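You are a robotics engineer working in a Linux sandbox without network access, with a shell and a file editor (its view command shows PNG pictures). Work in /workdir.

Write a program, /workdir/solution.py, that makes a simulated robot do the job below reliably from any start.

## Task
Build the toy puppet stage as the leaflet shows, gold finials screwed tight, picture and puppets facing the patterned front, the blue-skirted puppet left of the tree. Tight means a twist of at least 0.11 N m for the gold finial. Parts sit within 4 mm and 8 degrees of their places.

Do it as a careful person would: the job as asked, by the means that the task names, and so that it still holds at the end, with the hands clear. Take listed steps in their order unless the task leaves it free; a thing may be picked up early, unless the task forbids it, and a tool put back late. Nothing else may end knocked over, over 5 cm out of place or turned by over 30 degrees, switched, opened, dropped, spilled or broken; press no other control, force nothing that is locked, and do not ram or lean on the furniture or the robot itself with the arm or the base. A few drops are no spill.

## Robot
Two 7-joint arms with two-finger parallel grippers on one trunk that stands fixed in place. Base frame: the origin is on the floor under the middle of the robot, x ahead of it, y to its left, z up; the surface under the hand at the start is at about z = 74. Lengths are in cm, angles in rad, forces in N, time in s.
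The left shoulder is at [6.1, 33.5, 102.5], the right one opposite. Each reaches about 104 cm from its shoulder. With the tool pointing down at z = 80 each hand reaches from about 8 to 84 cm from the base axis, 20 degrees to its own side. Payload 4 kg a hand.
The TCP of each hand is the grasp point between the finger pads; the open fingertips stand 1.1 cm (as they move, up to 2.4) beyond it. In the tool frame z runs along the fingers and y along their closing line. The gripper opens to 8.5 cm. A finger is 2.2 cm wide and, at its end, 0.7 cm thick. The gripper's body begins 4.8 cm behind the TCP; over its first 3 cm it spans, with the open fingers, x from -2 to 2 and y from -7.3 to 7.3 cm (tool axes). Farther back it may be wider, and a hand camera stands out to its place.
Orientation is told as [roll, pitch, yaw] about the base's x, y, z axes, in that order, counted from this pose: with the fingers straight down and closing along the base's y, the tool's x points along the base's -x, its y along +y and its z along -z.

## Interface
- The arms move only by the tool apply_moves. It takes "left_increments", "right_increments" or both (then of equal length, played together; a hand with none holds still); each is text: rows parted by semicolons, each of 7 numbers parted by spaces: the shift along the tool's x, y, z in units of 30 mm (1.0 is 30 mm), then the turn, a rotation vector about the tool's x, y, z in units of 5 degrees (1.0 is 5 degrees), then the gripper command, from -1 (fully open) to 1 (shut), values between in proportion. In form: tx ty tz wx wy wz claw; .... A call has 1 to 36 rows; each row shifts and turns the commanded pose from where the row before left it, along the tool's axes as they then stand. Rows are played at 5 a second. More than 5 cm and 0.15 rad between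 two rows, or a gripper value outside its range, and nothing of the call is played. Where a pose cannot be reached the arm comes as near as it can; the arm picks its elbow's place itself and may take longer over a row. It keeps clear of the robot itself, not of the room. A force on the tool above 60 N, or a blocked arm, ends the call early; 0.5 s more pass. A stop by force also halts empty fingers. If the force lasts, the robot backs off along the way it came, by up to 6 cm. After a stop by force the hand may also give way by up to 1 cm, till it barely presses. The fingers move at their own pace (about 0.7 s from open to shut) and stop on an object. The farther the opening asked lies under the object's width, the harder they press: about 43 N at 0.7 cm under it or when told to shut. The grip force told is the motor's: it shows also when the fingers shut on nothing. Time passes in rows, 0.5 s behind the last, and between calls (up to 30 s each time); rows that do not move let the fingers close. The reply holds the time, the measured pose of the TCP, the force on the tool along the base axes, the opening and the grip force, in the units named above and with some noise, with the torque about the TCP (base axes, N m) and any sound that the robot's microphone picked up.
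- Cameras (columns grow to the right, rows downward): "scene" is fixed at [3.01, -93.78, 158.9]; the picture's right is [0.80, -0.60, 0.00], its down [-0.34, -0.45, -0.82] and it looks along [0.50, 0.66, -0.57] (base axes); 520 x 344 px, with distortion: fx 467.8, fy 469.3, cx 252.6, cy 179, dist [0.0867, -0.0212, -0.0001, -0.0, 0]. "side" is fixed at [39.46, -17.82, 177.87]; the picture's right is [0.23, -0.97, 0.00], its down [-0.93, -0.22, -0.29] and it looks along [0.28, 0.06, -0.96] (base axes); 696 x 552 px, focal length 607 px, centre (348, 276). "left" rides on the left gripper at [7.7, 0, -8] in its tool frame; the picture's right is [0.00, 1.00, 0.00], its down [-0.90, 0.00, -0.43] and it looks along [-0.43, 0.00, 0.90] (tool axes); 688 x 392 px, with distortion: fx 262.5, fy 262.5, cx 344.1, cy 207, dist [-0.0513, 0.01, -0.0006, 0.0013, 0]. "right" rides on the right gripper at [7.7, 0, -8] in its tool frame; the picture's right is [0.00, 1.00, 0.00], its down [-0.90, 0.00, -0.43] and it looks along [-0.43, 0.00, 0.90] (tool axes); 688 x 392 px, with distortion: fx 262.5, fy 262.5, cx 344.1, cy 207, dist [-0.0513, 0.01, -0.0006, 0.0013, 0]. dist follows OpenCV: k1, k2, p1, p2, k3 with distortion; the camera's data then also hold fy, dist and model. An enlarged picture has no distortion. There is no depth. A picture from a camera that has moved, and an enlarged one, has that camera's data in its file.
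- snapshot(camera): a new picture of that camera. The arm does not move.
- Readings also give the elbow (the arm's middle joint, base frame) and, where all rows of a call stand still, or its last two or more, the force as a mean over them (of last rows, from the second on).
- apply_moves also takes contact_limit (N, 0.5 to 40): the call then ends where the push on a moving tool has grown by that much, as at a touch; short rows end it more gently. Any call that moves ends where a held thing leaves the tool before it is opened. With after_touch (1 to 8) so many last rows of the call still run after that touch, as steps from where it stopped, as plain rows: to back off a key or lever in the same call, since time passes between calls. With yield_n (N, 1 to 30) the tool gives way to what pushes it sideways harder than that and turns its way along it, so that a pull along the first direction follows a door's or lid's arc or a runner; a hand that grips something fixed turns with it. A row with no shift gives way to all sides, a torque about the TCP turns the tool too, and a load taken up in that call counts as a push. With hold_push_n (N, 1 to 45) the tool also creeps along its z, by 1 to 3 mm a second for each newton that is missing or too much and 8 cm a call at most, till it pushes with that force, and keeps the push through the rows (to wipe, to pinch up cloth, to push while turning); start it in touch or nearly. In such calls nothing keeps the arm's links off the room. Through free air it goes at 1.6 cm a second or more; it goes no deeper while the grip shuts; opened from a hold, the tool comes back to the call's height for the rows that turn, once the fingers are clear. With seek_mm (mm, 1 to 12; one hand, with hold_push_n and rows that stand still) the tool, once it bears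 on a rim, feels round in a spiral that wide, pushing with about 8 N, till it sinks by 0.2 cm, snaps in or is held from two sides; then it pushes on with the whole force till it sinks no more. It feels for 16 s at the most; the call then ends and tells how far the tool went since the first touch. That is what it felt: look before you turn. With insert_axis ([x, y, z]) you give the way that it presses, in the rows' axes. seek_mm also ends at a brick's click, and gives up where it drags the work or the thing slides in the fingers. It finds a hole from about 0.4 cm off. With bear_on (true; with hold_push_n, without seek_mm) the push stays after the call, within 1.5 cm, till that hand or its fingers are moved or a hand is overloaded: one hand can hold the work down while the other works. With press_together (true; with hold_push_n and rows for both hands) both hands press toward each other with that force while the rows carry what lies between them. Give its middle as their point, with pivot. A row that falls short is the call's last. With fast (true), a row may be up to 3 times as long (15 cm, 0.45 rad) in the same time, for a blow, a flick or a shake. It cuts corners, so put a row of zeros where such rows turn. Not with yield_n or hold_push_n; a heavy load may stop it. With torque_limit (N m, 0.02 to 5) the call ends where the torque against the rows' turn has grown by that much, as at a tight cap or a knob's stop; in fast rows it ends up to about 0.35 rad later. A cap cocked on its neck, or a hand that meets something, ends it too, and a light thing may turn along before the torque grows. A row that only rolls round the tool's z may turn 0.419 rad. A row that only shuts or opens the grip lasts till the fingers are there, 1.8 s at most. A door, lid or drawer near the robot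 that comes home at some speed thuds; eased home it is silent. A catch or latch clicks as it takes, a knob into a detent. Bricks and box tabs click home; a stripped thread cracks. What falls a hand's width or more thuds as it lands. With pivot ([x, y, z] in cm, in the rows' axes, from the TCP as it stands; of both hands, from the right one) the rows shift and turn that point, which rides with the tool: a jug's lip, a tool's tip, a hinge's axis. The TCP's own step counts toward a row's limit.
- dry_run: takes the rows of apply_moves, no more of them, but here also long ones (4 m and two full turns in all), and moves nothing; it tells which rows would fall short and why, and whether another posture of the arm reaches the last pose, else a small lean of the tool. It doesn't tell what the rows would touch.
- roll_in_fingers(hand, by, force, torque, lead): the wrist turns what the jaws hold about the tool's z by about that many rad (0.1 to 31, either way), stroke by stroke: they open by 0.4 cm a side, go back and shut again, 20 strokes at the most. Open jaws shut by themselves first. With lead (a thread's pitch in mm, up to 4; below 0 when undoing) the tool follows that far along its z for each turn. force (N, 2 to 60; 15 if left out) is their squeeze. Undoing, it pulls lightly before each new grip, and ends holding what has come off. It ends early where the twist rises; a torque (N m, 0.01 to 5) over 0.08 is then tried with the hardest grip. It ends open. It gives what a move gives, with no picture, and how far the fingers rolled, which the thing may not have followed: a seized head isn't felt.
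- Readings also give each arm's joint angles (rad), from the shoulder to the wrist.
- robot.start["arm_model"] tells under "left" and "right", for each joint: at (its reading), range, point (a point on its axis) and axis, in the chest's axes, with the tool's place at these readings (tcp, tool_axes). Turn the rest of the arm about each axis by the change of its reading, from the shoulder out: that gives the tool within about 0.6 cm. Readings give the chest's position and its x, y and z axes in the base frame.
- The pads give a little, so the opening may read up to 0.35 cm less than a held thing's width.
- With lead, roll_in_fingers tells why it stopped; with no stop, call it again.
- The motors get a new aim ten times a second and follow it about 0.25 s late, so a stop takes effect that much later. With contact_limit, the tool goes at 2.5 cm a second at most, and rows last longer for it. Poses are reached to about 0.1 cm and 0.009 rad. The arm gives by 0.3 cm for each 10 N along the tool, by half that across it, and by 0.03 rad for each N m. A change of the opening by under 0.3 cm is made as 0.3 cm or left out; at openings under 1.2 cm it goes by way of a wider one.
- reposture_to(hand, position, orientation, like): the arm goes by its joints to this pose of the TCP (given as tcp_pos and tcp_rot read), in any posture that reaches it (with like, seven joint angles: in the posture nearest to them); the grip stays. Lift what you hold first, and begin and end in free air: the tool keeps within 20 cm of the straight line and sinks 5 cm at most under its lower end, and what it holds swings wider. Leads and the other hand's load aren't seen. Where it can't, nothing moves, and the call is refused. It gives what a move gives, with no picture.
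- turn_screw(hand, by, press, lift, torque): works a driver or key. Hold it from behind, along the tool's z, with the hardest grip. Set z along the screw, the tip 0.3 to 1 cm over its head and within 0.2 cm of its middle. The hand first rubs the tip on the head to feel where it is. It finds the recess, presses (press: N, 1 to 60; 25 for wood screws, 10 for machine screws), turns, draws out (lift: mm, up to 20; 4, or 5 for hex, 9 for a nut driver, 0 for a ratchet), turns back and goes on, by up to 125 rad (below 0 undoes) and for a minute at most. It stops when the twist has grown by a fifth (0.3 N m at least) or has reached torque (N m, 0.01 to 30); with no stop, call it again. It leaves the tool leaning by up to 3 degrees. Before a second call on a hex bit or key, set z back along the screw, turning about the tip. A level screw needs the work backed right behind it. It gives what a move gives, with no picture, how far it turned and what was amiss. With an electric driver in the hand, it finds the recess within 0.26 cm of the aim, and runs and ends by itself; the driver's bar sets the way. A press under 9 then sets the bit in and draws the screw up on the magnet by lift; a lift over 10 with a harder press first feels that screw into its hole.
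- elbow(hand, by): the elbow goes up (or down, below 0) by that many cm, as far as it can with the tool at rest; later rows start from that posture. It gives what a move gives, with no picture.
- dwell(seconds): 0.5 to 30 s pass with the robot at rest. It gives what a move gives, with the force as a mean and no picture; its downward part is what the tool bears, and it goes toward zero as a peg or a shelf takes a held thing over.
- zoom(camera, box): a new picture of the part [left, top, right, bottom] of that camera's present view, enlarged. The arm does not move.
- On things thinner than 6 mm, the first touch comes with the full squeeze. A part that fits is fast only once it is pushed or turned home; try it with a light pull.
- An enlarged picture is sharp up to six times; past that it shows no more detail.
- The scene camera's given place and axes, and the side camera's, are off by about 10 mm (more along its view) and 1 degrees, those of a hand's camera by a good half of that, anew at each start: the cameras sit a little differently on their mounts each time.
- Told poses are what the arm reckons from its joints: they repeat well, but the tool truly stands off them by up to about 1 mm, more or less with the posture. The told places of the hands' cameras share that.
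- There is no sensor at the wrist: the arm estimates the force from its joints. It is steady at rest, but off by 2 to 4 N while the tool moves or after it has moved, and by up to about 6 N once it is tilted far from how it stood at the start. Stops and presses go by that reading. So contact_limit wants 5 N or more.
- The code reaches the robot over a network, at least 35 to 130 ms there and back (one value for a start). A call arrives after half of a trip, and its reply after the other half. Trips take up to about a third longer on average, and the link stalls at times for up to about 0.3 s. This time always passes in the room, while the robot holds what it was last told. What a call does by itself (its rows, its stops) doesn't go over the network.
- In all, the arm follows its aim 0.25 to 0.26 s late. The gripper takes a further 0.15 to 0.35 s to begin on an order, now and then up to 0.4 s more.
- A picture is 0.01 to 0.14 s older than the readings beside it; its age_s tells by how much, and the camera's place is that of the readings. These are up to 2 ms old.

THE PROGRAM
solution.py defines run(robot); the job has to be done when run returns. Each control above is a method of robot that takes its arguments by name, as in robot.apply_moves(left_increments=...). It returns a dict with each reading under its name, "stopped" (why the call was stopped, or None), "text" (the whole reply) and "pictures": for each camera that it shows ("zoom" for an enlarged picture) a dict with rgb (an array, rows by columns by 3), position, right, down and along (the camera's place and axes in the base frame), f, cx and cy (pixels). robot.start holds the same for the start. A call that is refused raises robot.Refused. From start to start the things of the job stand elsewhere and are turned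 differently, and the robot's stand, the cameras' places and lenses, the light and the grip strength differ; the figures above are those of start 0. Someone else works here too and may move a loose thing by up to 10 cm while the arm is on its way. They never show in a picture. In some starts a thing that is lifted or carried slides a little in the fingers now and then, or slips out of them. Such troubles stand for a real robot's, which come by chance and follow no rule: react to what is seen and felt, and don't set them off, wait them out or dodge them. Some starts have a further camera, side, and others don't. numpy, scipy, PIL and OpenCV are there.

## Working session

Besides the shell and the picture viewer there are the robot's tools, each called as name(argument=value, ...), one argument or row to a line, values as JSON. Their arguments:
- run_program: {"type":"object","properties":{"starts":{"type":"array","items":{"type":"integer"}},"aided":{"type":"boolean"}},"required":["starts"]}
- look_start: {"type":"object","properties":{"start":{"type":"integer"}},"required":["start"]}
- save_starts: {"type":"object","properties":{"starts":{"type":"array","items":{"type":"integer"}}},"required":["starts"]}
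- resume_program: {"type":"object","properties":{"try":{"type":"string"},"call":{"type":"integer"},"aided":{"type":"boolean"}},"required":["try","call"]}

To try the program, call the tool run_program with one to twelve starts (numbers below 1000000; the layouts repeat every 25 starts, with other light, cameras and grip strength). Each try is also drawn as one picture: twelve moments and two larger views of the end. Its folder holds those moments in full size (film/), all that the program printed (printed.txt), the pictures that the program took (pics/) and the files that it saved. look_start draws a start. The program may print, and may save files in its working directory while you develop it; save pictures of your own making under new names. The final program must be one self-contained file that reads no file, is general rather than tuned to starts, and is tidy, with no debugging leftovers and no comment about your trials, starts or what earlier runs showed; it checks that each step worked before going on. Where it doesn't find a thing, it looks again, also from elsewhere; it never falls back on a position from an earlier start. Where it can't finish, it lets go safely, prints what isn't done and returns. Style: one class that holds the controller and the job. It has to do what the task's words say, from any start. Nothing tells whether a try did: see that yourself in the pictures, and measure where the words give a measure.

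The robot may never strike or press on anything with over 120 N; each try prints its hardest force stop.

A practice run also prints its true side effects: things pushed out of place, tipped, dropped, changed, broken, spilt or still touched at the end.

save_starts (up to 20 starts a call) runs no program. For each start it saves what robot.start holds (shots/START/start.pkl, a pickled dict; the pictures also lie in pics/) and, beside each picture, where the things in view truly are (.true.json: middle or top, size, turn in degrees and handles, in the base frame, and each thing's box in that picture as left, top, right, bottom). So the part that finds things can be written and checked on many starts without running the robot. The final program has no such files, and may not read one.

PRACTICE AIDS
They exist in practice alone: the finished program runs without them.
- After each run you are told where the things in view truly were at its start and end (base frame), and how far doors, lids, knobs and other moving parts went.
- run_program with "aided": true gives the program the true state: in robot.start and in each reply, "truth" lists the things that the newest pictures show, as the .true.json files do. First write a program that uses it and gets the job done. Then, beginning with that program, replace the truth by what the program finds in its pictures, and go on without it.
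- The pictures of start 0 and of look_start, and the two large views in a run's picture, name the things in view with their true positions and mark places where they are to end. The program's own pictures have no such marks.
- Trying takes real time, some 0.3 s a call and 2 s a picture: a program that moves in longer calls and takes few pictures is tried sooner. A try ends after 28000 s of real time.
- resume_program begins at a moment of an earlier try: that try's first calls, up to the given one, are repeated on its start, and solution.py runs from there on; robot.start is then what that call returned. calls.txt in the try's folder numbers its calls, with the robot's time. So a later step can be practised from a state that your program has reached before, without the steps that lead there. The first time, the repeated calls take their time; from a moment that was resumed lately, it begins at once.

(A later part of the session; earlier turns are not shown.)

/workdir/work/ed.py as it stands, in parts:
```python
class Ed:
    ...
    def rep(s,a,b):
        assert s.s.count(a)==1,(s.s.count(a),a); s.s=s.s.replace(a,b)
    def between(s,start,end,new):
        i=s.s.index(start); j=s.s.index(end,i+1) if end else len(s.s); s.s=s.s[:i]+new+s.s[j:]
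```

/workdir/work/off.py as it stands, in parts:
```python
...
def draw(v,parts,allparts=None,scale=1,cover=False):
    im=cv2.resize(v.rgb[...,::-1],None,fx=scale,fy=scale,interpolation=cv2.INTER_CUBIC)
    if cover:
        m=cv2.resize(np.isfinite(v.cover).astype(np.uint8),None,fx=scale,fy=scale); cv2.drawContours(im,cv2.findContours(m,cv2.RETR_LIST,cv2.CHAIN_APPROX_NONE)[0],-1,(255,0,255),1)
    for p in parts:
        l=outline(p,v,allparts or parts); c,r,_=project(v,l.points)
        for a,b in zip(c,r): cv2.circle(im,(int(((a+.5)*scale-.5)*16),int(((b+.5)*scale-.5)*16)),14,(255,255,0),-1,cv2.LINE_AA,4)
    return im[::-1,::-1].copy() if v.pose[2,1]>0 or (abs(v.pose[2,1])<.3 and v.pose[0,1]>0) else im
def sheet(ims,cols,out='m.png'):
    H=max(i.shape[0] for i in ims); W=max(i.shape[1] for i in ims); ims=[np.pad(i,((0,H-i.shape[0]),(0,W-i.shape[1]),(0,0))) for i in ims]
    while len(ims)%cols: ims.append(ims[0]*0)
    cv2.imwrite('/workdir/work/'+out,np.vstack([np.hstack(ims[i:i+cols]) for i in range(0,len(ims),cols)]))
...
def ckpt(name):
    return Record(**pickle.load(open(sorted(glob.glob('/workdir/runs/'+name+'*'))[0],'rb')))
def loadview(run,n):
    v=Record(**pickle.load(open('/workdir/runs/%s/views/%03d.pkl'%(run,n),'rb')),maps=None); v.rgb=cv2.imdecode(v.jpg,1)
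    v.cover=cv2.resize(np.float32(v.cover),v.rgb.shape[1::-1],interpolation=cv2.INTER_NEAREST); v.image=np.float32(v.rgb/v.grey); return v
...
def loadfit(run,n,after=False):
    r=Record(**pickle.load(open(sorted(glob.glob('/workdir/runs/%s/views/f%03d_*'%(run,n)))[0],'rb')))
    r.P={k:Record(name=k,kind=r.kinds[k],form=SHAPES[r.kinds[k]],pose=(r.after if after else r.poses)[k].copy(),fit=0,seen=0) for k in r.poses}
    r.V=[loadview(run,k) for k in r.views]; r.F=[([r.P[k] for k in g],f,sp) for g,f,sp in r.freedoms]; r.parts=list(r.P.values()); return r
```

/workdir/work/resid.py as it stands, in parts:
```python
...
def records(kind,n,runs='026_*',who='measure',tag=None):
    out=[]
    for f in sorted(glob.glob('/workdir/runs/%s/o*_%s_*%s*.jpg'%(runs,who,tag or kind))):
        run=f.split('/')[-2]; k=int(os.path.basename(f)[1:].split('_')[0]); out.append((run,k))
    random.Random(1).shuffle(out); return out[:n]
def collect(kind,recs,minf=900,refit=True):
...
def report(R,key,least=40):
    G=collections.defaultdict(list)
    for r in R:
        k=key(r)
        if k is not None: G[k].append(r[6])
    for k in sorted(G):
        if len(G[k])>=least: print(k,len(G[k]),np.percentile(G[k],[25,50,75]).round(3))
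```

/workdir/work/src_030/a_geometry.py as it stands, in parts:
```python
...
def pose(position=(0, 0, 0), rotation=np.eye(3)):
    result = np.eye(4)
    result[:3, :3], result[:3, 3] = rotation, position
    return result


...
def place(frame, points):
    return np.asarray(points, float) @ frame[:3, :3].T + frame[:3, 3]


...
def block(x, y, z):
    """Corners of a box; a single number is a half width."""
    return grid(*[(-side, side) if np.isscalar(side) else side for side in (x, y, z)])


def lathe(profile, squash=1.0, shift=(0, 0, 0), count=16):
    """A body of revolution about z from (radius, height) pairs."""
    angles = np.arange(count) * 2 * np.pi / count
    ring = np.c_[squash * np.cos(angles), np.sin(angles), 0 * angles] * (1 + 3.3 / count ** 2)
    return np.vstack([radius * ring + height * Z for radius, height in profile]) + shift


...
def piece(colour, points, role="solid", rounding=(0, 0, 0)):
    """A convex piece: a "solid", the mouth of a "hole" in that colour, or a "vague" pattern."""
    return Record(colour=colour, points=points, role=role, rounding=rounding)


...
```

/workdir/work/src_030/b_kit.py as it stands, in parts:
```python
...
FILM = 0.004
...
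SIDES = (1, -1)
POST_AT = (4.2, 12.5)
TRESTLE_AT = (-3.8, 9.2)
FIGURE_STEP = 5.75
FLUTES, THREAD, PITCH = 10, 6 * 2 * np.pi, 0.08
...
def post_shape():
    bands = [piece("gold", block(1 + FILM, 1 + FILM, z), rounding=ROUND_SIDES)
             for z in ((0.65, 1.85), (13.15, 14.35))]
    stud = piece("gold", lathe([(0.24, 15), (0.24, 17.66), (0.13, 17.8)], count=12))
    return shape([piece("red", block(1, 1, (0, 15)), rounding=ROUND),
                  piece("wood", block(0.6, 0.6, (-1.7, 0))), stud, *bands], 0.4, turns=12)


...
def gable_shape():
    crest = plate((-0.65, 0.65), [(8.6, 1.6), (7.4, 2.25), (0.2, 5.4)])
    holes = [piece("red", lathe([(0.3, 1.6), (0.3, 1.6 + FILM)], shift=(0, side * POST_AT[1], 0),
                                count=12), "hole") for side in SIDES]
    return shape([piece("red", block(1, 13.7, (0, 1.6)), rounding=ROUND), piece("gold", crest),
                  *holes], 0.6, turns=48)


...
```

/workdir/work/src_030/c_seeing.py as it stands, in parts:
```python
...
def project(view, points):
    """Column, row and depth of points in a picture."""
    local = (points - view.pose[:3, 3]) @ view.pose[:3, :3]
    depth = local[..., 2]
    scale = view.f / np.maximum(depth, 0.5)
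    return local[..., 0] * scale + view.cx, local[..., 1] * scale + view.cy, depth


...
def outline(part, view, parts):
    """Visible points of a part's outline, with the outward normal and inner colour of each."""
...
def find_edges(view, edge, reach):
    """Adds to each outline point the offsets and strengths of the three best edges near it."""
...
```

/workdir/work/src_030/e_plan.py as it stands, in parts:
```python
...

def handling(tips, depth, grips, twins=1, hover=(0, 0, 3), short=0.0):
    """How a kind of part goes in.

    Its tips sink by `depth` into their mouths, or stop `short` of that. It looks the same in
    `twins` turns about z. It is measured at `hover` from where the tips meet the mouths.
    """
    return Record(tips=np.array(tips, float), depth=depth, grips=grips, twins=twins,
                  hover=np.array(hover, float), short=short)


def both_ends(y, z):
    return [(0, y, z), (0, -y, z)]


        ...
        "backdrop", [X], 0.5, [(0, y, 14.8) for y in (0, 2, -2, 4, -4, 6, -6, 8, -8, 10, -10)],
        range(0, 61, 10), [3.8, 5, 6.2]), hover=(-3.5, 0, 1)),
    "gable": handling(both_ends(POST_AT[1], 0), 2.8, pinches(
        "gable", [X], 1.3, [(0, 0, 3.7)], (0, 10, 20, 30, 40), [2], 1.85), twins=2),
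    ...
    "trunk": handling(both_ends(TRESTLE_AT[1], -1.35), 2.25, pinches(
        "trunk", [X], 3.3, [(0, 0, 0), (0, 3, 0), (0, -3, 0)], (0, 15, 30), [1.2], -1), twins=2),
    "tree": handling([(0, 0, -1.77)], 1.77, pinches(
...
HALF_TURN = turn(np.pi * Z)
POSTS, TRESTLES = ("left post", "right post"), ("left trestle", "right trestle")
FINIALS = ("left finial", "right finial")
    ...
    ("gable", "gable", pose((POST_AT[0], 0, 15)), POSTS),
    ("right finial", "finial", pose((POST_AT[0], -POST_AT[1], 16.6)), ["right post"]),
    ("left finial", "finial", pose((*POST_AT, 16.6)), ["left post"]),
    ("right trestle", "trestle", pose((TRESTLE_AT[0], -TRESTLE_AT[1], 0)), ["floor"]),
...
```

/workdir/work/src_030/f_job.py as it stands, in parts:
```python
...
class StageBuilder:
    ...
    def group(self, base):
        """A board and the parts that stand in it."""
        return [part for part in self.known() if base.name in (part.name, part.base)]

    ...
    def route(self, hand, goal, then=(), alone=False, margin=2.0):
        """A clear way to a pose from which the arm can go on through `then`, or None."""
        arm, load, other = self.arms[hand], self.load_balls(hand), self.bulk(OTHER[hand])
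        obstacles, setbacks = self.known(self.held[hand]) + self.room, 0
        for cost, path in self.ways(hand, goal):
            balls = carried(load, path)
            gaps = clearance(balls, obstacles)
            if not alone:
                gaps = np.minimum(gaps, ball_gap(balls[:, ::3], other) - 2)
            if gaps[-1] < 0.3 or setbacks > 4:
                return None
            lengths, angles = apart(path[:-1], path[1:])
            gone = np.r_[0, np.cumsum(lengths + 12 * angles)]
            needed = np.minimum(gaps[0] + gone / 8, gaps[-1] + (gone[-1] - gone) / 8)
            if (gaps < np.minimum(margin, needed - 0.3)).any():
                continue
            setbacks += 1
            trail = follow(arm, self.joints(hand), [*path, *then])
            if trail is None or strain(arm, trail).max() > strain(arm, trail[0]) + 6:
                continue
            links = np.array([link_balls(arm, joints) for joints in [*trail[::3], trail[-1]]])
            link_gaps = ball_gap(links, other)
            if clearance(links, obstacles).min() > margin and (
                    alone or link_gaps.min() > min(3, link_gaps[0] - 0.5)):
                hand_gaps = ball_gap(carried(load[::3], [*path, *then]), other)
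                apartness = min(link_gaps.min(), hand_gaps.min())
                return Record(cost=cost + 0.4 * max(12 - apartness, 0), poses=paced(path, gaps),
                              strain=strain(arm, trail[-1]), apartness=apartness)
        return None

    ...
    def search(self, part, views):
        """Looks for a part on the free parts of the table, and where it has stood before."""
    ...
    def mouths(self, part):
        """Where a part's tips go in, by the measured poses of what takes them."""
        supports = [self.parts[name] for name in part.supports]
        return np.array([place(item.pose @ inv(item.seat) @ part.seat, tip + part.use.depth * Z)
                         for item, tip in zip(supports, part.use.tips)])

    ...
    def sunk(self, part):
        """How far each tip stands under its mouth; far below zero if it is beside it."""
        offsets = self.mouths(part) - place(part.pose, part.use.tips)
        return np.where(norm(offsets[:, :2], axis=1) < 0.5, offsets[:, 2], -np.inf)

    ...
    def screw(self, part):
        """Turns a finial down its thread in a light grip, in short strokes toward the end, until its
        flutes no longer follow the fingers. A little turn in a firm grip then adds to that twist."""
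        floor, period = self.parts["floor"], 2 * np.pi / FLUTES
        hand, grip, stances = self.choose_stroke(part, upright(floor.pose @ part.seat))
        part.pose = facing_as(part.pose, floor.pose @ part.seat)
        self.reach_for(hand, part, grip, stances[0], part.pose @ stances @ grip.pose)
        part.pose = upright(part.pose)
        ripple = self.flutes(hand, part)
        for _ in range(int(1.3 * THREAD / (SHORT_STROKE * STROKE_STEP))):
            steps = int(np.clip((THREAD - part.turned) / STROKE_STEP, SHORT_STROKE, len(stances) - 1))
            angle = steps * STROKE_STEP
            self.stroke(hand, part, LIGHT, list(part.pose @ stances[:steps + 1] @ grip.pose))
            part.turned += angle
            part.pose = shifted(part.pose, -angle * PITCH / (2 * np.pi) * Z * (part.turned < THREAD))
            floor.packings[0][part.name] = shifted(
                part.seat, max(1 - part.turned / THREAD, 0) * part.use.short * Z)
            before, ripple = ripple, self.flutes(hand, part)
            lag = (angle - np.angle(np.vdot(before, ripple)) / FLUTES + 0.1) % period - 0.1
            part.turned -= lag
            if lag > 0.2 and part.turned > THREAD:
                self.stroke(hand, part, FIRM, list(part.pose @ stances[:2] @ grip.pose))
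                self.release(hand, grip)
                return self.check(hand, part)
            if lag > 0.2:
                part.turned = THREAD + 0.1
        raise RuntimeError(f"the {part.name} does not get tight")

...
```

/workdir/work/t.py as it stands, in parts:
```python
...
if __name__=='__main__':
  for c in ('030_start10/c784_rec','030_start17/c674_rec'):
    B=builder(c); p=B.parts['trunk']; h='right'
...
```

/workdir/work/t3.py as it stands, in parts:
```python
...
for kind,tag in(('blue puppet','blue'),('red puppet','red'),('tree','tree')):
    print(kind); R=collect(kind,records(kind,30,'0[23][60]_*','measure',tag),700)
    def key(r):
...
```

View /workdir/work/m.png

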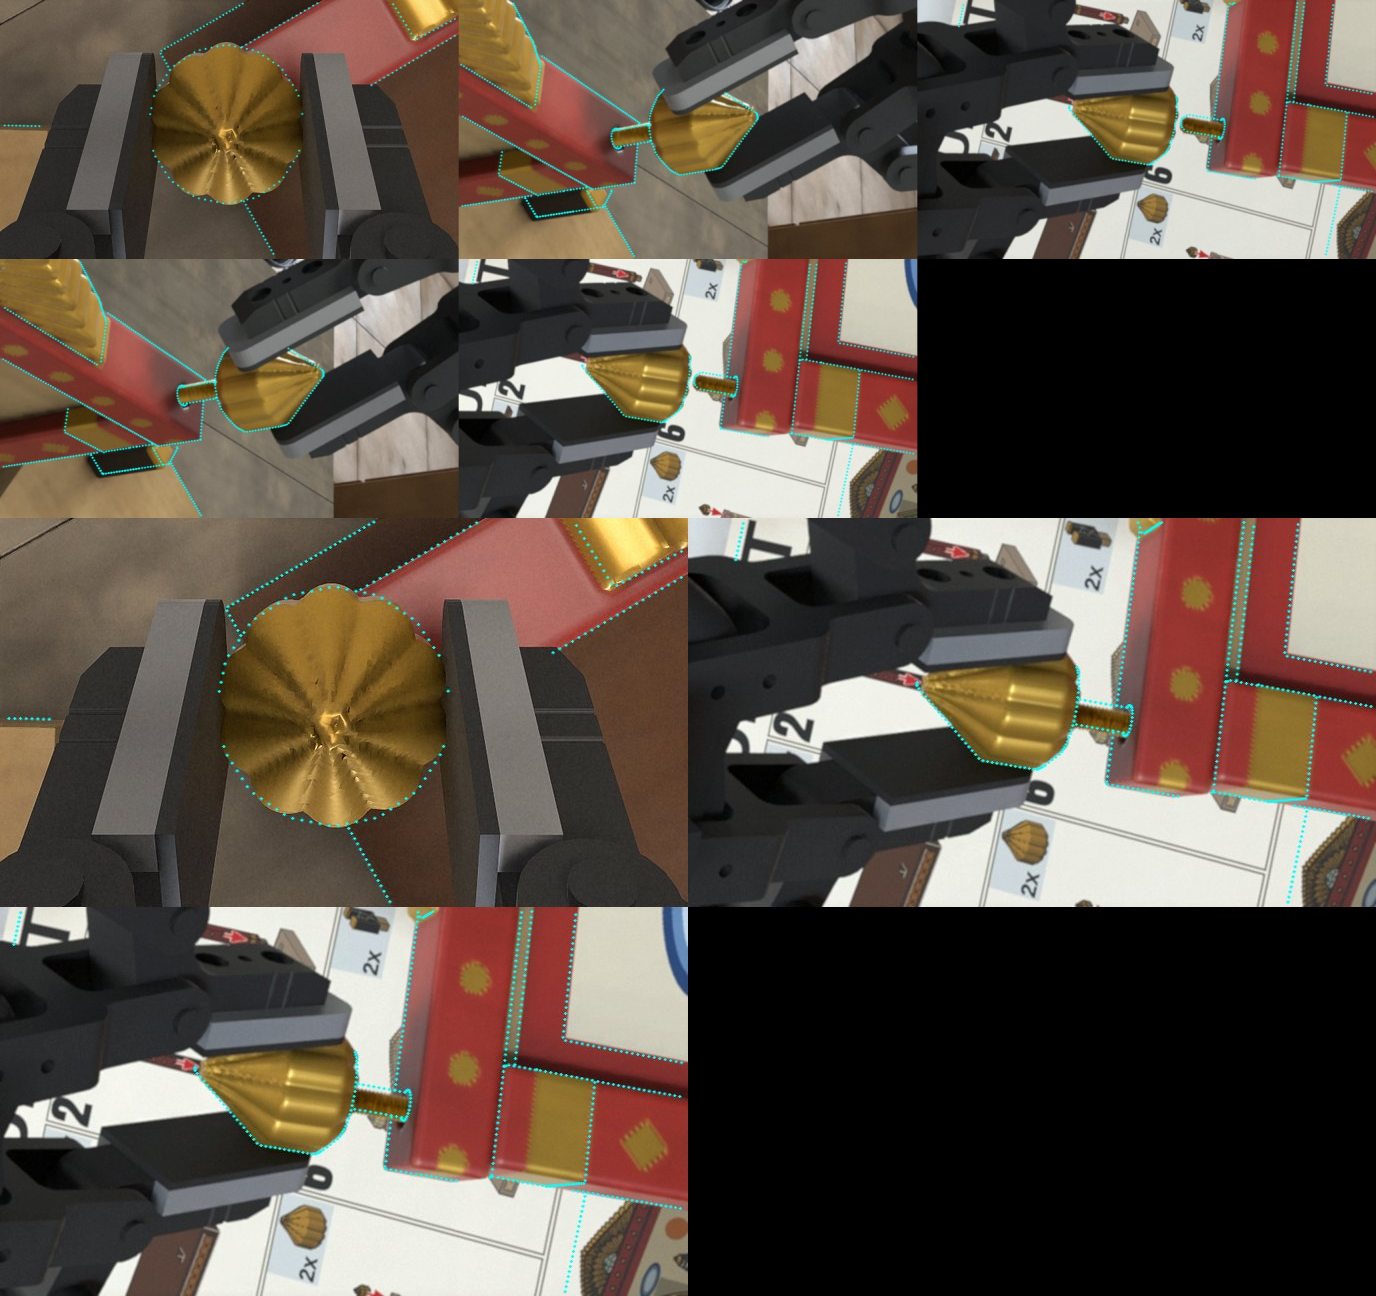

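```bash
cd /workdir/work; cat > t2.py <<'E'
from resid import *
ims=[]
for run,k in (('030_start10',475),('030_start16',None),('030_start13',None),('030_start17',None)):
    fs=sorted(glob.glob('/workdir/runs/%s/o*_measure_left_finial.jpg'%run))[:1]+sorted(glob.glob('/workdir/runs/%s/o*_measure_right_finial.jpg'%run))[:1]
    for f in fs:
        r=loadfit(run,int(os.path.basename(f)[1:4]),True); p=r.P['left post' if 'left' in f else 'right post']
        for v in [v for v in r.V if v.f>1400][-2:]:
            c,rw,d=project(v,place(p.pose,(0,0,16.9))); s=v.f/d
            if not(40<c<650 and 30<rw<360): continue
            im=cv2.resize(v.rgb[...,::-1],None,fx=3,fy=3,interpolation=cv2.INTER_CUBIC)
            for q in (p,r.P['gable']):
                l=outline(q,v,r.parts); cc,rr,_=project(v,l.points)
                for a,b in zip(cc,rr): cv2.circle(im,(int(a*3+1),int(b*3+1)),1,(255,255,0),-1)
            im=cv2.getRectSubPix(im,(340,340),(float(c*3),float(rw*3))); cv2.putText(im,run[-2:]+p.name[:2]+v.hand[0],(4,16),0,.6,(0,255,0),2); ims.append(im)
sheet(ims[:16],4)
E
python t2.py
```

```text
(no output)
```

View /workdir/work/m.png

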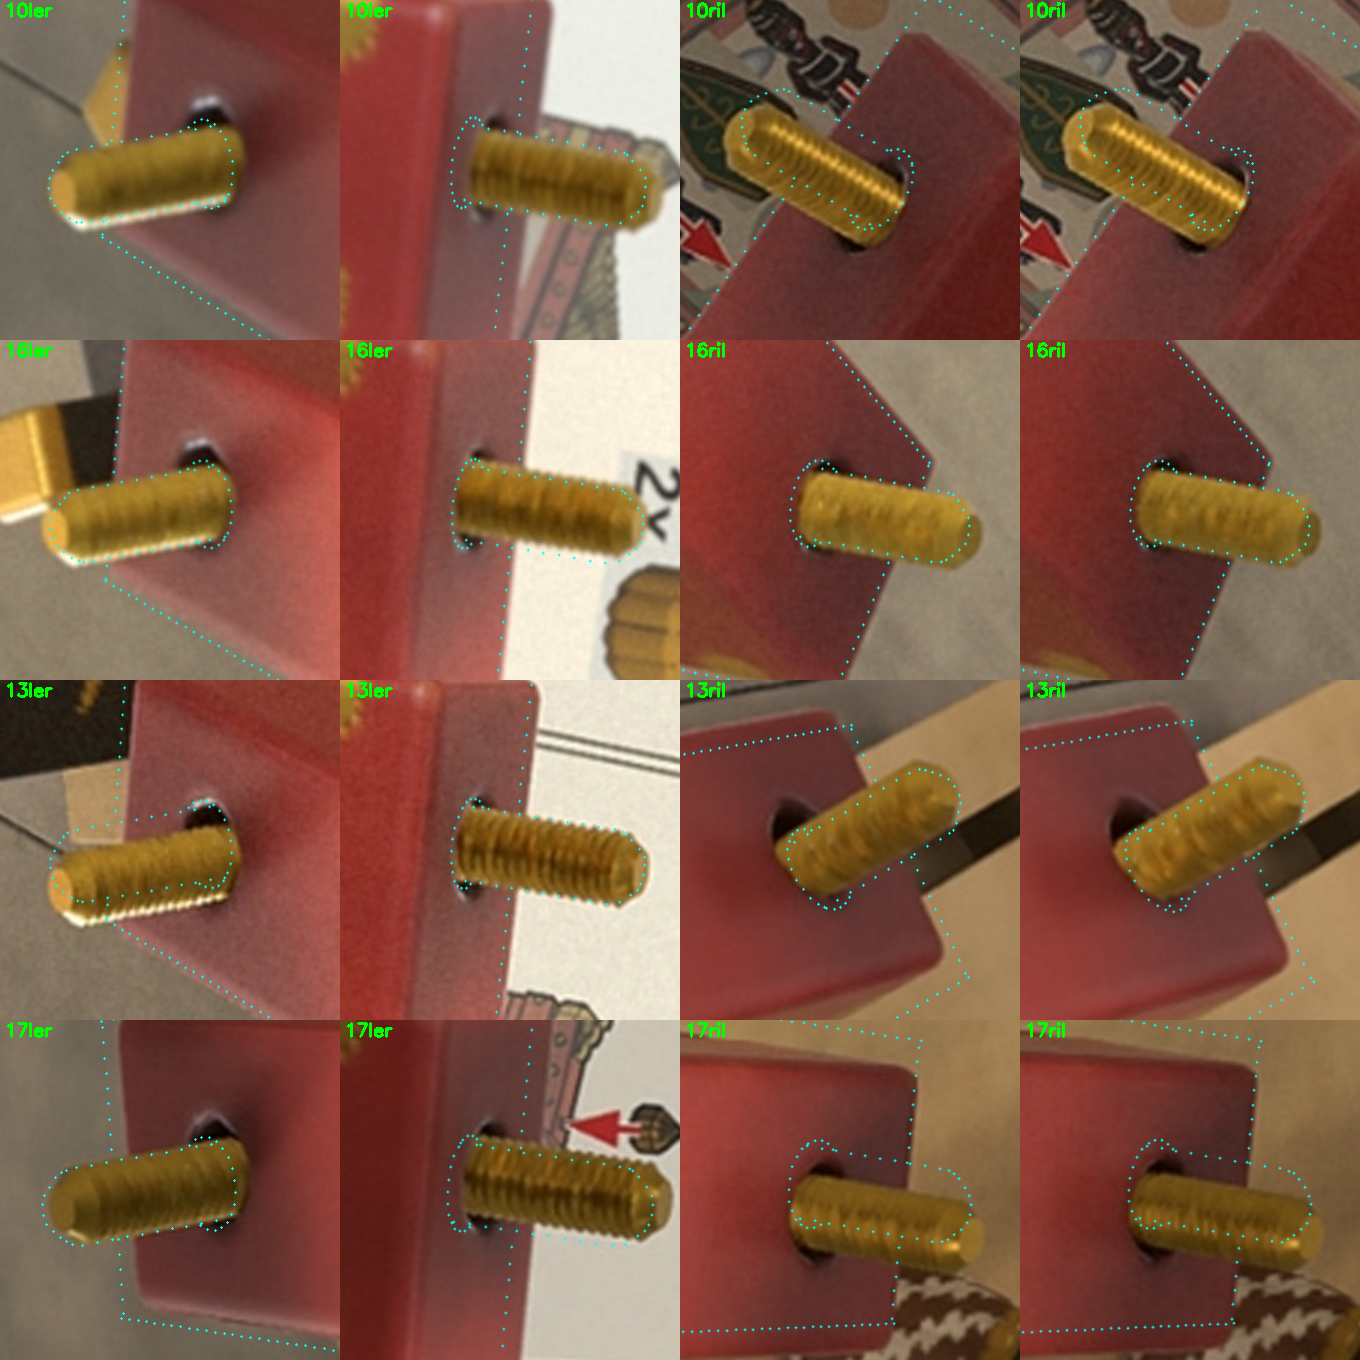

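```bash
cd /workdir/work; cat > t2.py <<'E'
from resid import *
def studres(r,p):
    out=[]
    for v in r.V:
        if v.f<1200: continue
        e=outline(p,v,r.parts)
        if not len(e.points): continue
        L=place(inv(p.pose),e.points); ok=(L[:,2]>16.7)&(L[:,2]<17.6)
        if ok.sum()<6: continue
        find_edges(v,e,.2); ok&=e.strength[:,0]>.2; N=e.normal@r.P['floor'].pose[:3,:3]
        a=np.abs(N[ok]).mean(0).argmax(); s=np.sign(N[ok][:,a]); o=e.offset[ok,0]
        if (s>0).sum()>1 and (s<0).sum()>1: out.append('%s%+.2f w%+.2f'%('xyz'[a],(np.median(o[s>0])-np.median(o[s<0]))/2,(np.median(o[s>0])+np.median(o[s<0]))/2))
    return ' '.join(out[-2:])
for side in('left','right'):
  for run in ('030_start10','030_start16','030_start13','030_start17','030_start15'):
    for f in sorted(glob.glob('/workdir/runs/%s/o*_measure_%s_finial.jpg'%(run,side)))[1:2]:
        line_=run[-2:]+side
        for mode in (0,1):
            r=loadfit(run,int(os.path.basename(f)[1:4])); p=r.P[side+' post']; q=r.P[side+' finial']
            if mode: r.F.append(([r.P['gable']],r.P['gable'].pose,(.1,.1,.03,.004,.02,.01)))
            fit(r.F,r.V,r.parts,*r.args)
            line_+=' | %s stud %s'%(((q.pose[:3,3]-place(p.pose,(0,0,17.8)))@r.P['floor'].pose[:3,:3]).round(2),studres(r,p))
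        print(line_)
E
python t2.py
```

```text
10left | [-0.01  0.14  0.32] stud y+0.08 w-0.04 x-0.00 w-0.03 | [0.03 0.11 0.36] stud y+0.07 w-0.03 x+0.02 w-0.03
16left | [0.03 0.02 0.46] stud y+0.09 w-0.02 x-0.01 w-0.02 | [0.08 0.01 0.5 ] stud y+0.09 w-0.02 x+0.02 w-0.02
13left | [-0.09 -0.    0.44] stud y+0.08 w-0.02 x-0.00 w-0.02 | [-0.03 -0.04  0.47] stud y+0.06 w-0.01 x+0.03 w-0.02
17left | [0.02 0.07 0.41] stud y+0.11 w-0.01 x-0.03 w+0.01 | [0.05 0.03 0.45] stud y+0.07 w-0.01 x-0.01 w+0.01
15left | [-0.1   0.06  0.32] stud y+0.14 w-0.02 x-0.05 w+0.02 | [-0.02 -0.    0.36] stud y+0.09 w-0.02 x-0.00 w+0.02
10right | [-0.    0.04  0.43] stud y-0.04 w+0.02 x+0.01 w+0.01 | [-0.    0.04  0.44] stud y-0.04 w+0.01 x+0.01 w+0.01
16right | [ 0.02 -0.08  0.31] stud x-0.03 w+0.01 x-0.02 w+0.01 | [ 0.07 -0.13  0.35] stud x-0.01 w+0.01 x-0.01 w+0.02
13right | [ 0.03 -0.    0.38] stud x-0.05 w+0.01 y-0.05 w+0.01 | [ 0.09 -0.02  0.42] stud x-0.00 w+0.01 y-0.03 w+0.01
17right | [-0.01 -0.1   0.47] stud x+0.01 w+0.00 x+0.01 w+0.01 | [ 0.01 -0.03  0.44] stud x+0.02 w+0.00 x+0.01 w+0.01
15right | [-0.06  0.05  0.43] stud x-0.03 w-0.00 x-0.05 w-0.02 | [0.02 0.   0.47] stud x-0.01 w-0.01 x+0.00 w-0.01
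```

```bash
cd /workdir/work; cat > t2.py <<'E'
from resid import *
side=lambda n:['+x','+y','-x','-y'][int(round(np.arctan2(n[1],n[0])/(np.pi/2)))%4]
def key(r):
    x,y,z=r[:3]
    if abs(r[5])>.5: return None
    if z>15.2 and z<17.6: return('stud',side(r[3:6]))
    if -1.6<z<-.1: return('tenon',side(r[3:6]))
    if 0<z<15: return('body' if r[7]==0 else 'band',side(r[3:6]))
for nm,recs in(('alone',records('post',40,'0[23][60]_*','spot','post')+records('post',40,'0[23][60]_*','check','post')+records('post',40,'0[23][60]_*','measure','post')),('gable time',records('post',40,'030_*','measure','gable'))):
    print(nm); report(collect('post',recs,500),key,15)
E
python t2.py
```

```text
alone
('band', '+x') 868 [-0.022 -0.009  0.007]
('band', '+y') 427 [-0.     0.004  0.009]
('band', '-x') 1017 [-0.02  -0.01   0.002]
('band', '-y') 596 [-0.014  0.008  0.014]
('body', '+x') 2806 [-0.032 -0.016 -0.008]
('body', '+y') 1664 [-0.006  0.003  0.012]
('body', '-x') 3660 [-0.018 -0.01  -0.002]
('body', '-y') 2331 [-0.027 -0.005  0.016]
('stud', '+x') 229 [0.005 0.029 0.049]
('stud', '+y') 302 [-0.065 -0.059 -0.053]
('stud', '-x') 230 [-0.11  -0.026 -0.015]
('stud', '-y') 298 [0.008 0.043 0.058]
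('tenon', '+x') 208 [0.006 0.012 0.018]
('tenon', '+y') 177 [0.003 0.009 0.013]
('tenon', '-x') 126 [0.003 0.009 0.013]
('tenon', '-y') 185 [0.01  0.014 0.017]
gable time
('band', '+x') 337 [-0.02   0.002  0.009]
('band', '+y') 222 [0.025 0.033 0.041]
('band', '-x') 424 [-0.039 -0.024 -0.011]
('band', '-y') 557 [-0.064 -0.037 -0.028]
('body', '+x') 960 [-0.022 -0.006  0.007]
('body', '+y') 641 [0.013 0.027 0.047]
('body', '-x') 1491 [-0.035 -0.014 -0.003]
('body', '-y') 1416 [-0.05  -0.025 -0.007]
('stud', '+x') 833 [-0.04  -0.026 -0.013]
('stud', '+y') 793 [-0.05  -0.037 -0.027]
('stud', '-x') 716 [-0.027 -0.004  0.017]
('stud', '-y') 864 [0.008 0.023 0.04 ]
```

```bash
cd /workdir/runs; for s in 10 11 18; do sed -n '/install backdrop/,/install gable/p' 030_start$s/log.txt | grep -E "measure (right|left) b|touch|choose" | sed 's/measure right backdrop tips-mouths//' | cut -c1-170; done; for s in 11 13; do sed -n '/install trunk/,/install tree/p' 030_start$s/log.txt | grep -E "measure (right|left) tru|touch|choose" | sed 's/measure right trunk tips-mouths//' | cut -c1-170; done
```

```text
137  194.7    choose_grip backdrop right cost 6.5 at [ 0.   1.3 11.3] z [ 0.    0.34 -0.94] x [-0.   0.9  0.3]
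156  229.2    [[-3.4, -0.43, 1.01], [-3.4, -0.37, 1.1]] part [ 0.8  -0.41 16.06] [-0.2 -0.1 -0. ] force [-1.1, -1.0, 1.3]
164  234.8     [[-0.1, 0.0, 0.41], [-0.16, 0.18, 1.52]] part [ 4.09  0.03 15.96] [-2.7  0.4 -0.1] force [-1.5, -1.6, 0.4]
176  244.6     [[0.02, -0.1, -0.52], [-0.08, 0.32, 0.6]] part [ 4.22  0.04 15.04] [-2.7  0.4 -0.1] force [-1.9, -1.2, 0.2]
186  256.8     [[-0.06, -0.27, -0.61], [0.02, -0.05, 0.4]] part [ 4.18 -0.2  14.9 ] [-2.5 -0.   0.5] force [-0.4, -0.5, 0.5]
197  265.4     [[0.02, -0.59, -1.88], [-0.11, 0.02, 0.16]] part [ 4.13 -0.5  14.15] [-4.9 -0.2  0.6] force [0.0, -0.3, 4.1]
208  272.8     [[-0.03, -0.56, -0.59], [0.08, -0.28, 0.41]] part [ 4.11 -0.48 14.92] [-2.4  0.3  1. ] force [-2.0, -0.5, -0.7]
216  278.7     [[0.01, -0.22, -1.55], [-0.01, 0.03, -0.51]] part [ 4.08 -0.18 13.98] [-2.5  0.3  1. ] force [-1.3, -0.2, -0.3]
226  294.1     [[0.04, -0.12, -15.02], [0.02, 0.11, -15.04]] part [ 4.21 -0.13 -0.01] [0.  0.1 0.5] force [0.7, -0.4, 4.3]
126  153.5    choose_grip backdrop right cost 10.7 at [ 0.   8.6 13.7] z [ 0.    0.5  -0.87] x [ 0.  -0.9 -0.5]
146  180.9    [[-3.46, -0.19, 0.97], [-3.48, -0.02, 0.98]] part [ 0.74 -0.06 15.99] [-0.  -0.1 -0. ] force [2.8, 0.0, -0.8]
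153  187.8     [[-0.0, 0.33, 0.3], [-0.08, 0.45, 0.98]] part [ 4.18  0.4  15.65] [-1.7 -0.1 -0. ] force [1.7, 0.1, -0.5]
159  196.9      > apply_moves stopped in row 8 (right hand): touch [] ('right', [1.7, 0.5, 0.8])
163  196.9     [[0.11, 0.08, 0.02], [0.1, 0.31, 0.77]] part [ 4.36  0.22 15.41] [-1.8 -0.6  0. ] force [1.7, 0.5, 0.8]
169  201.9     [[-0.05, 0.05, 0.25], [-0.14, 0.2, 1.1]] part [ 4.13  0.12 15.69] [-2.1 -0.2 -0. ] force [2.3, 0.0, 0.8]
178  209.5     [[0.03, -0.07, -0.51], [0.03, 0.12, 0.43]] part [ 4.29  0.02 14.97] [-2.3 -0.3  0. ] force [1.2, -0.2, 1.7]
193  224.0     [[0.05, -0.51, -0.59], [0.05, -0.3, 0.58]] part [ 4.28 -0.36 15.02] [-2.8 -0.   0. ] force [1.4, -0.4, 0.4]
203  233.6     [[0.0, -0.18, -1.76], [-0.01, 0.04, -0.54]] part [ 4.25 -0.01 13.87] [-2.9  0.  -0. ] force [1.7, -0.2, 0.0]
212  249.2     [[0.06, -0.04, -14.99], [0.01, 0.13, -15.03]] part [4.26 0.12 0.02] [ 0.1 -0.1 -0.4] force [1.5, -0.6, 6.1]
135  173.4    choose_grip backdrop right cost 2.4 at [ 0.   0.6 13.7] z [ 0.    0.5  -0.87] x [-0.   0.9  0.5]
154  205.9    [[-3.5, -0.56, 0.8], [-3.52, -0.51, 1.1]] part [ 0.73 -0.52 15.96] [-0.7  0.1 -0.1] force [-2.4, -0.9, 2.1]
162  211.4     [[-0.04, -0.02, 0.42], [-0.05, 0.04, 1.39]] part [ 4.19 -0.02 15.91] [-2.4 -0.  -0.1] force [-1.0, -1.4, 0.7]
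170  216.6     [[-0.04, 0.0, 0.04], [-0.04, 0.38, 0.36]] part [ 4.21  0.32 15.21] [-0.8 -0.3 -0.1] force [-0.7, -1.2, 4.2]
177  220.2     [[-0.03, 0.23, 0.57], [-0.04, 0.6, 1.24]] part [ 4.2   0.55 15.92] [-1.6  0.1 -0.1] force [-1.0, -0.3, -0.6]
187  227.3     [[0.04, -0.08, -0.51], [0.01, 0.39, 0.62]] part [ 4.27  0.3  15.07] [-2.7  0.1 -0. ] force [-0.8, 1.1, 1.5]
196  236.9     [[0.04, -0.2, -0.68], [0.02, -0.01, 0.35]] part [ 4.29 -0.1  14.85] [-2.5 -0.3 -0. ] force [-0.4, 0.9, 1.1]
203  241.2     [[0.07, -0.59, -1.75], [-0.01, -0.02, 0.11]] part [ 4.27 -0.52 14.19] [-4.5 -0.4 -0. ] force [0.0, 0.5, 4.5]
213  248.8     [[0.04, -0.41, -0.53], [0.12, -0.27, 0.45]] part [ 4.33 -0.36 14.97] [-2.4 -0.1  0.3] force [-0.5, 0.2, 1.0]
224  258.2     [[0.01, -0.12, -1.4], [0.06, 0.0, -0.44]] part [ 4.28 -0.12 14.09] [-2.4 -0.1  0.3] force [-0.4, -1.9, 1.9]
233  273.0     [[-0.01, 0.03, -14.98], [-0.08, 0.21, -15.0]] part [4.25 0.03 0.03] [-0.   0.1  0.3] force [-0.3, -1.1, 4.2]
695 1032.7    choose_grip trunk right cost 4.4 at [0.  0.  1.4] z [ 0.  0. -1.] x [-0.  1.  0.]
713 1070.6    [[-0.03, 0.05, 3.07], [0.08, 0.1, 3.05]] part [-3.73  0.03  8.62] [-0.   0.4  0.2] force [0.7, 1.9, -0.7]
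722 1082.0     [[0.06, 0.0, 0.45], [0.03, 0.05, 1.48]] part [-3.74  0.07  6.53] [-3.2  0.1 -0.2] force [2.0, 2.5, 0.4]
732 1091.8     [[0.01, 0.08, -0.01], [-0.04, 0.12, 0.25]] part [-3.77  0.09  5.69] [-0.9  0.5 -0.3] force [2.2, 1.0, 1.9]
740 1100.0     [[-0.03, 0.01, 0.48], [-0.02, 0.08, 1.32]] part [-3.79  0.07  6.46] [-2.7  0.4 -0. ] force [1.6, 0.9, 0.3]
745 1104.9     [[-0.0, -0.02, -0.54], [0.01, 0.09, 0.29]] part [-3.77  0.06  5.43] [-2.8  0.4 -0.1] force [-0.5, 3.2, -0.5]
757 1116.9     [[-0.0, -0.0, -0.47], [-0.01, 0.1, 0.41]] part [-3.77  0.08  5.54] [-2.8  0.4 -0.1] force [0.6, 2.0, -0.3]
765 1124.6     [[-0.0, -0.08, -1.27], [0.03, -0.01, -0.42]] part [-3.74 -0.03  4.73] [-2.7  0.5 -0.1] force [1.4, 2.5, 2.5]
772 1130.2     [[-0.01, 0.0, -2.24], [0.01, 0.07, -2.25]] part [-3.74 -0.    3.33] [-0.   0.2 -0.1] force [2.0, 1.2, 3.0]
712  993.9    choose_grip trunk right cost 5.9 at [ 0.  -3.4  1.6] z [ 0.    0.26 -0.97] x [-0.   1.   0.3]
731 1030.9    [[-0.04, 0.08, 3.26], [0.04, 0.1, 3.12]] part [-3.79  0.05  8.74] [ 0.4 -0.2  0.2] force [-0.3, -1.2, -1.0]
740 1040.4     [[0.02, 0.0, 0.36], [0.06, 0.06, 1.36]] part [-3.76  0.07  6.42] [-3.2 -0.1  0.1] force [0.0, -0.3, -1.8]
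744 1043.9     [[-0.02, 0.12, -0.01], [0.01, 0.16, 0.49]] part [-3.78  0.13  5.8 ] [-1.6 -0.1 -0. ] force [-0.5, -1.9, 0.9]
752 1051.6     [[0.05, 0.02, 0.48], [0.01, 0.06, 1.37]] part [-3.76  0.06  6.48] [-2.8  0.2 -0.1] force [-0.5, -1.0, -1.8]
761 1060.0     [[0.03, -0.03, -0.53], [-0.02, 0.06, 0.33]] part [-3.79  0.03  5.47] [-2.8  0.2 -0.1] force [0.6, -0.7, -2.4]
775 1075.2     [[0.01, -0.15, -0.58], [0.0, -0.02, 0.51]] part [-3.75 -0.    5.54] [-3.5  0.4 -0.1] force [0.4, -1.9, -1.5]
780 1080.6     [[-0.0, -0.12, -1.52], [0.0, -0.02, -0.54]] part [-3.74  0.02  4.55] [-3.2  0.4 -0.1] force [0.6, -1.1, -0.2]
784 1084.6     [[-0.03, -0.06, -2.17], [-0.01, 0.07, -2.29]] part [-3.75  0.02  3.35] [ 0.2  0.4 -0. ] force [-0.2, 0.0, 2.6]
```

```bash
cd /workdir/work; export OMP_NUM_THREADS=1 OPENBLAS_NUM_THREADS=1
python - <<'PY'
from ed import Ed
with Ed('src/b_kit.py') as e:
    e.rep("POST_AT = (4.2, 12.5)\n","POST_AT, STUD_AT = (4.2, 12.5), (4.2, 12.56)\n")
    e.rep("FIGURE_STEP = 5.75","FIGURE_STEP = 5.65")
    e.rep("""    stud = piece("gold", lathe([(0.24, 15), (0.24, 17.66), (0.13, 17.8)], count=12))""",
"""    stud = piece("gold", lathe([(0.24, 15), (0.24, 17.66), (0.13, 17.8)],
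                               shift=(POST_AT[1] - STUD_AT[1]) * Y, count=12))""")
    e.rep("""    holes = [piece("red", lathe([(0.3, 1.6), (0.3, 1.6 + FILM)], shift=(0, side * POST_AT[1], 0),
                                count=12), "hole") for side in SIDES]""",
"""    holes = [piece("red", block(0.27, 0.27, (1.6, 1.6 + FILM)) + side * STUD_AT[1] * Y, "hole")
             for side in SIDES]""")
with Ed('src/e_plan.py') as e:
    e.between("def handling(","def both_ends",'''def handling(tips, depth, grips, twins=1, hover=(0, 0, 3), short=0.0, inset=0.0):
    """How a kind of part goes in.

    Its tips sink by `depth` into their mouths, or stop `short` of that; each is aimed an `inset`
    toward the other. It looks the same in `twins` turns about z. It is first measured at `hover`
    from where the tips meet the mouths.
    """
    tips = np.array(tips, float)
    return Record(tips=tips, mouths=tips + depth * Z - inset * np.sign(tips) * Y, depth=depth,
                  grips=grips, twins=twins, hover=np.array(hover, float), short=short)


''')
    e.rep("hover=(-3.5, 0, 1))","hover=(-3.5, 0, 1), inset=0.13)")
    e.rep("both_ends(POST_AT[1], 0)","both_ends(STUD_AT[1], 0)")
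    e.rep("(0, 15, 30), [1.2], -1), twins=2),","(0, 15, 30), [1.2], -1), twins=2,\n        hover=(-2, 0, 2), inset=0.06),")
    e.rep("pose((POST_AT[0], -POST_AT[1], 16.6))","pose((STUD_AT[0], -STUD_AT[1], 16.6))")
    e.rep("pose((*POST_AT, 16.6))","pose((*STUD_AT, 16.6))")
with Ed('src/f_job.py') as e:
    e.rep("""        return np.array([place(item.pose @ inv(item.seat) @ part.seat, tip + part.use.depth * Z)
                         for item, tip in zip(supports, part.use.tips)])""","""        return np.array([place(item.pose @ inv(item.seat) @ part.seat, mouth)
                         for item, mouth in zip(supports, part.use.mouths)])""")
    e.rep("if gaps[-1] < 0.3 or setbacks > 4:","if gaps[-1] < 0 or setbacks > 4:")
    e.rep("axis=1) < 0.5, offsets[:, 2], -np.inf)","axis=1) < 0.8, offsets[:, 2], -np.inf)")
    e.rep("list(part.pose @ stances[:2] @ grip.pose))","list(part.pose @ stances[:3] @ grip.pose))")
PY
sh mk.sh; cat > t2.py <<'E'
from resid import *
side=lambda n:['+x','+y','-x','-y'][int(round(np.arctan2(n[1],n[0])/(np.pi/2)))%4]
R=collect('gable',records('gable',50,'030_*','*','gable'),500)
def key(r):
    x,y,z=r[:3]
    if abs(z-1.6)<.02 and np.hypot(x,abs(y)-12.56)<.45: return('hole',int(np.sign(y)),side((x,abs(y)-12.56)))
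report(R,key,8)
E
python t2.py; python mock.py "[10,14,15,16,17]"; ls ../runs/030_start18/pics | sed -n '1,400p' | grep -E "^(24[6-9]|25[0-6])"
```

```text
('hole', -1, '+x') 178 [-0.005  0.047  0.1  ]
('hole', -1, '+y') 144 [0.007 0.065 0.096]
('hole', -1, '-x') 271 [-0.036 -0.003  0.094]
('hole', -1, '-y') 241 [0.004 0.058 0.107]
('hole', 1, '+x') 272 [0.009 0.064 0.116]
('hole', 1, '+y') 258 [-0.026  0.042  0.092]
('hole', 1, '-x') 293 [-0.023  0.001  0.064]
('hole', 1, '-y') 265 [0.001 0.058 0.13 ]
10 sim 1177 s, calls 427 pics 272 cpu 26 strain 3.3 elbows 19 reps 0 12  
14 sim 1095 s, calls 415 pics 269 cpu 22 strain 2.5 elbows 8 reps 0 12  
15 sim 1079 s, calls 411 pics 271 cpu 25 strain 3.3 elbows 9 reps 2 12  
16 sim 1079 s, calls 415 pics 276 cpu 23 strain 3.7 elbows 7 reps 0 12  
17 sim 1099 s, calls 416 pics 266 cpu 22 strain 2.5 elbows 13 reps 0 12  
251_zoom.json
251_zoom.png
252_zoom.json
252_zoom.png
253_zoom.json
253_zoom.png
254_zoom.json
254_zoom.png
```

```bash
cd /workdir/work; python - <<'E'
from off import *
c=ckpt('030_start18/c249_rec'); s=c.state; print(s['text'][:900]); p=c.parts['gable']; print(p.haunts[0][:3,3], (p.haunts[0]@p.grip.pose)[:3,3])
print([t for t in c.truth if 'gable' in t['name']])
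v=[loadview('030_start18',n) for n in (255,256)]
sheet([draw(x,[],scale=1) for x in v],2)
E
grep -c . ../runs/030_start*/log.txt >/dev/null; grep -h "trial/follow_slide" ../runs/030_start*/log.txt | awk '{print}' | python -c "
import sys,re,numpy as np
for l in sys.stdin:
    m=re.search(r'follow_slide (.*) ([\d.]+) fit ([\d.]+) at \[(.*?)\] \[(.*?)\]',l); d=np.array(m.group(4).split(),float); a=np.array(m.group(5).split(),float)
    if np.linalg.norm(d)>.7 or np.linalg.norm(a)>6: print(l.strip()[:130])
" | head -20
```

```text
time: 295.4
left_tcp_pos: [53.84, 44.93, 105.31]
left_tcp_rot: [-0.005, 0.005, 1.498]
left_ft_force: [-1.5, -0.5, -0.9]
left_torque: [0.14, -0.08, 0.01]
left_opening: 8.53
left_grasp_force: 0.1
left_joint angles: [0.262, 0.534, 0.902, 1.285, -0.421, 1.51, 2.238]
left_elbow: [27.28, 28.11, 138.41]
right_tcp_pos: [62.94, -10.52, 97.0]
right_tcp_rot: [-0.002, 0.351, -1.756]
right_ft_force: [0.0, -0.2, 2.8]
right_torque: [-0.21, 0.07, -0.09]
right_opening: 0.0
right_grasp_force: 25.8
right_joint angles: [0.08, 0.695, -0.26, 1.187, -0.166, 1.127, 1.176]
right_elbow: [32.79, -31.42, 134.91]
right joints allow a turn about the tool's z of: [4.712, -2.618]
chest position: [0.01, -0.01, 102.49]
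chest axes: [[1.0, -0.0001, 0.0], [0.0001, 1.0, 0.0], [0.0, 0.0, 1.0]]
stopped in row 6 (right hand): the held thing left the tool; the commanded pose is now the measured one
[56.298 -5.071 73.888] [56.387 -4.762 78.471]
[{'name': 'carved gable', 'centre': [54.4, -5.7, 74.9], 'size': [27.4, 2.0, 5.4], 'yaw': -108.0, 'tilt': 95, 'foot_top_z': [73.7, 76.1]}]
176  244.6     trial/follow_slide backdrop 0.89 fit 0.40 at [-0.29 -1.92  0.06] [ 0. -0.  0.]
197  265.4     trial/follow_slide backdrop 0.93 fit 0.49 at [-0.31 -2.32  0.32] [-2.  0.  0.]
216  278.7     trial/follow_slide backdrop 0.90 fit 0.41 at [-0.4  -2.88  0.15] [ 0. -0.  0.]
315  405.6    trial/follow_slide right finial 1.33 fit 0.59 at [ 0.31  0.23 -0.16] [-7. 17.  0.]
325  417.1     trial/follow_slide right finial 1.26 fit 0.56 at [ 0.09  0.12 -0.03] [-6. 16.  0.]
153  187.8     trial/follow_slide backdrop 0.74 fit 0.45 at [-0.08 -1.01  0.35] [-3.  0. -0.]
163  196.9     trial/follow_slide backdrop 0.83 fit 0.48 at [0.37 2.95 1.27] [ 2. -0. -0.]
178  209.5     trial/follow_slide backdrop 0.77 fit 0.44 at [-0.02 -0.73  1.09] [10. -1.  0.]
302  367.8    trial/follow_slide right finial 0.98 fit 0.49 at [0.16 0.55 0.59] [-3.  0. -0.]
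309  373.1     trial/follow_slide right finial 0.82 fit 0.42 at [-0.03  0.41  0.58] [30. -5. -0.]
316  378.6     trial/follow_slide right finial 0.91 fit 0.49 at [0.   0.46 0.62] [-3.  1.  0.]
322  382.7     trial/follow_slide right finial 0.83 fit 0.40 at [0.09 0.48 0.53] [-4.  1.  0.]
442  640.9     trial/follow_slide left finial 1.26 fit 0.62 at [ 0.18  0.08 -0.  ] [ 3. 16.  0.]
447  645.6     trial/follow_slide left finial 1.46 fit 0.70 at [ 0.17 -0.04 -0.1 ] [ 2. 15. -0.]
797 1163.7    trial/follow_slide tree 1.67 fit 0.85 at [0.22 0.6  0.33] [ 0. -0. -0.]
804 1169.4     trial/follow_slide tree 0.89 fit 0.30 at [-0.47 -1.97 -2.2 ] [-28.   5.  -0.]
101  132.8    trial/follow_slide left post 1.20 fit 0.81 at [-0.01  0.08 -3.25] [-0. -1.  0.]
326  358.3     trial/follow_slide right finial 1.38 fit 0.69 at [-0.09  0.18  0.09] [-7.  1. -0.]
467  617.3     trial/follow_slide left finial 1.63 fit 0.74 at [ 0.12 -0.03 -0.03] [ 4.  5. -0.]
473  620.8     trial/follow_slide left finial 1.62 fit 0.74 at [ 0.06 -0.02  0.1 ] [5. 5. 0.]
```

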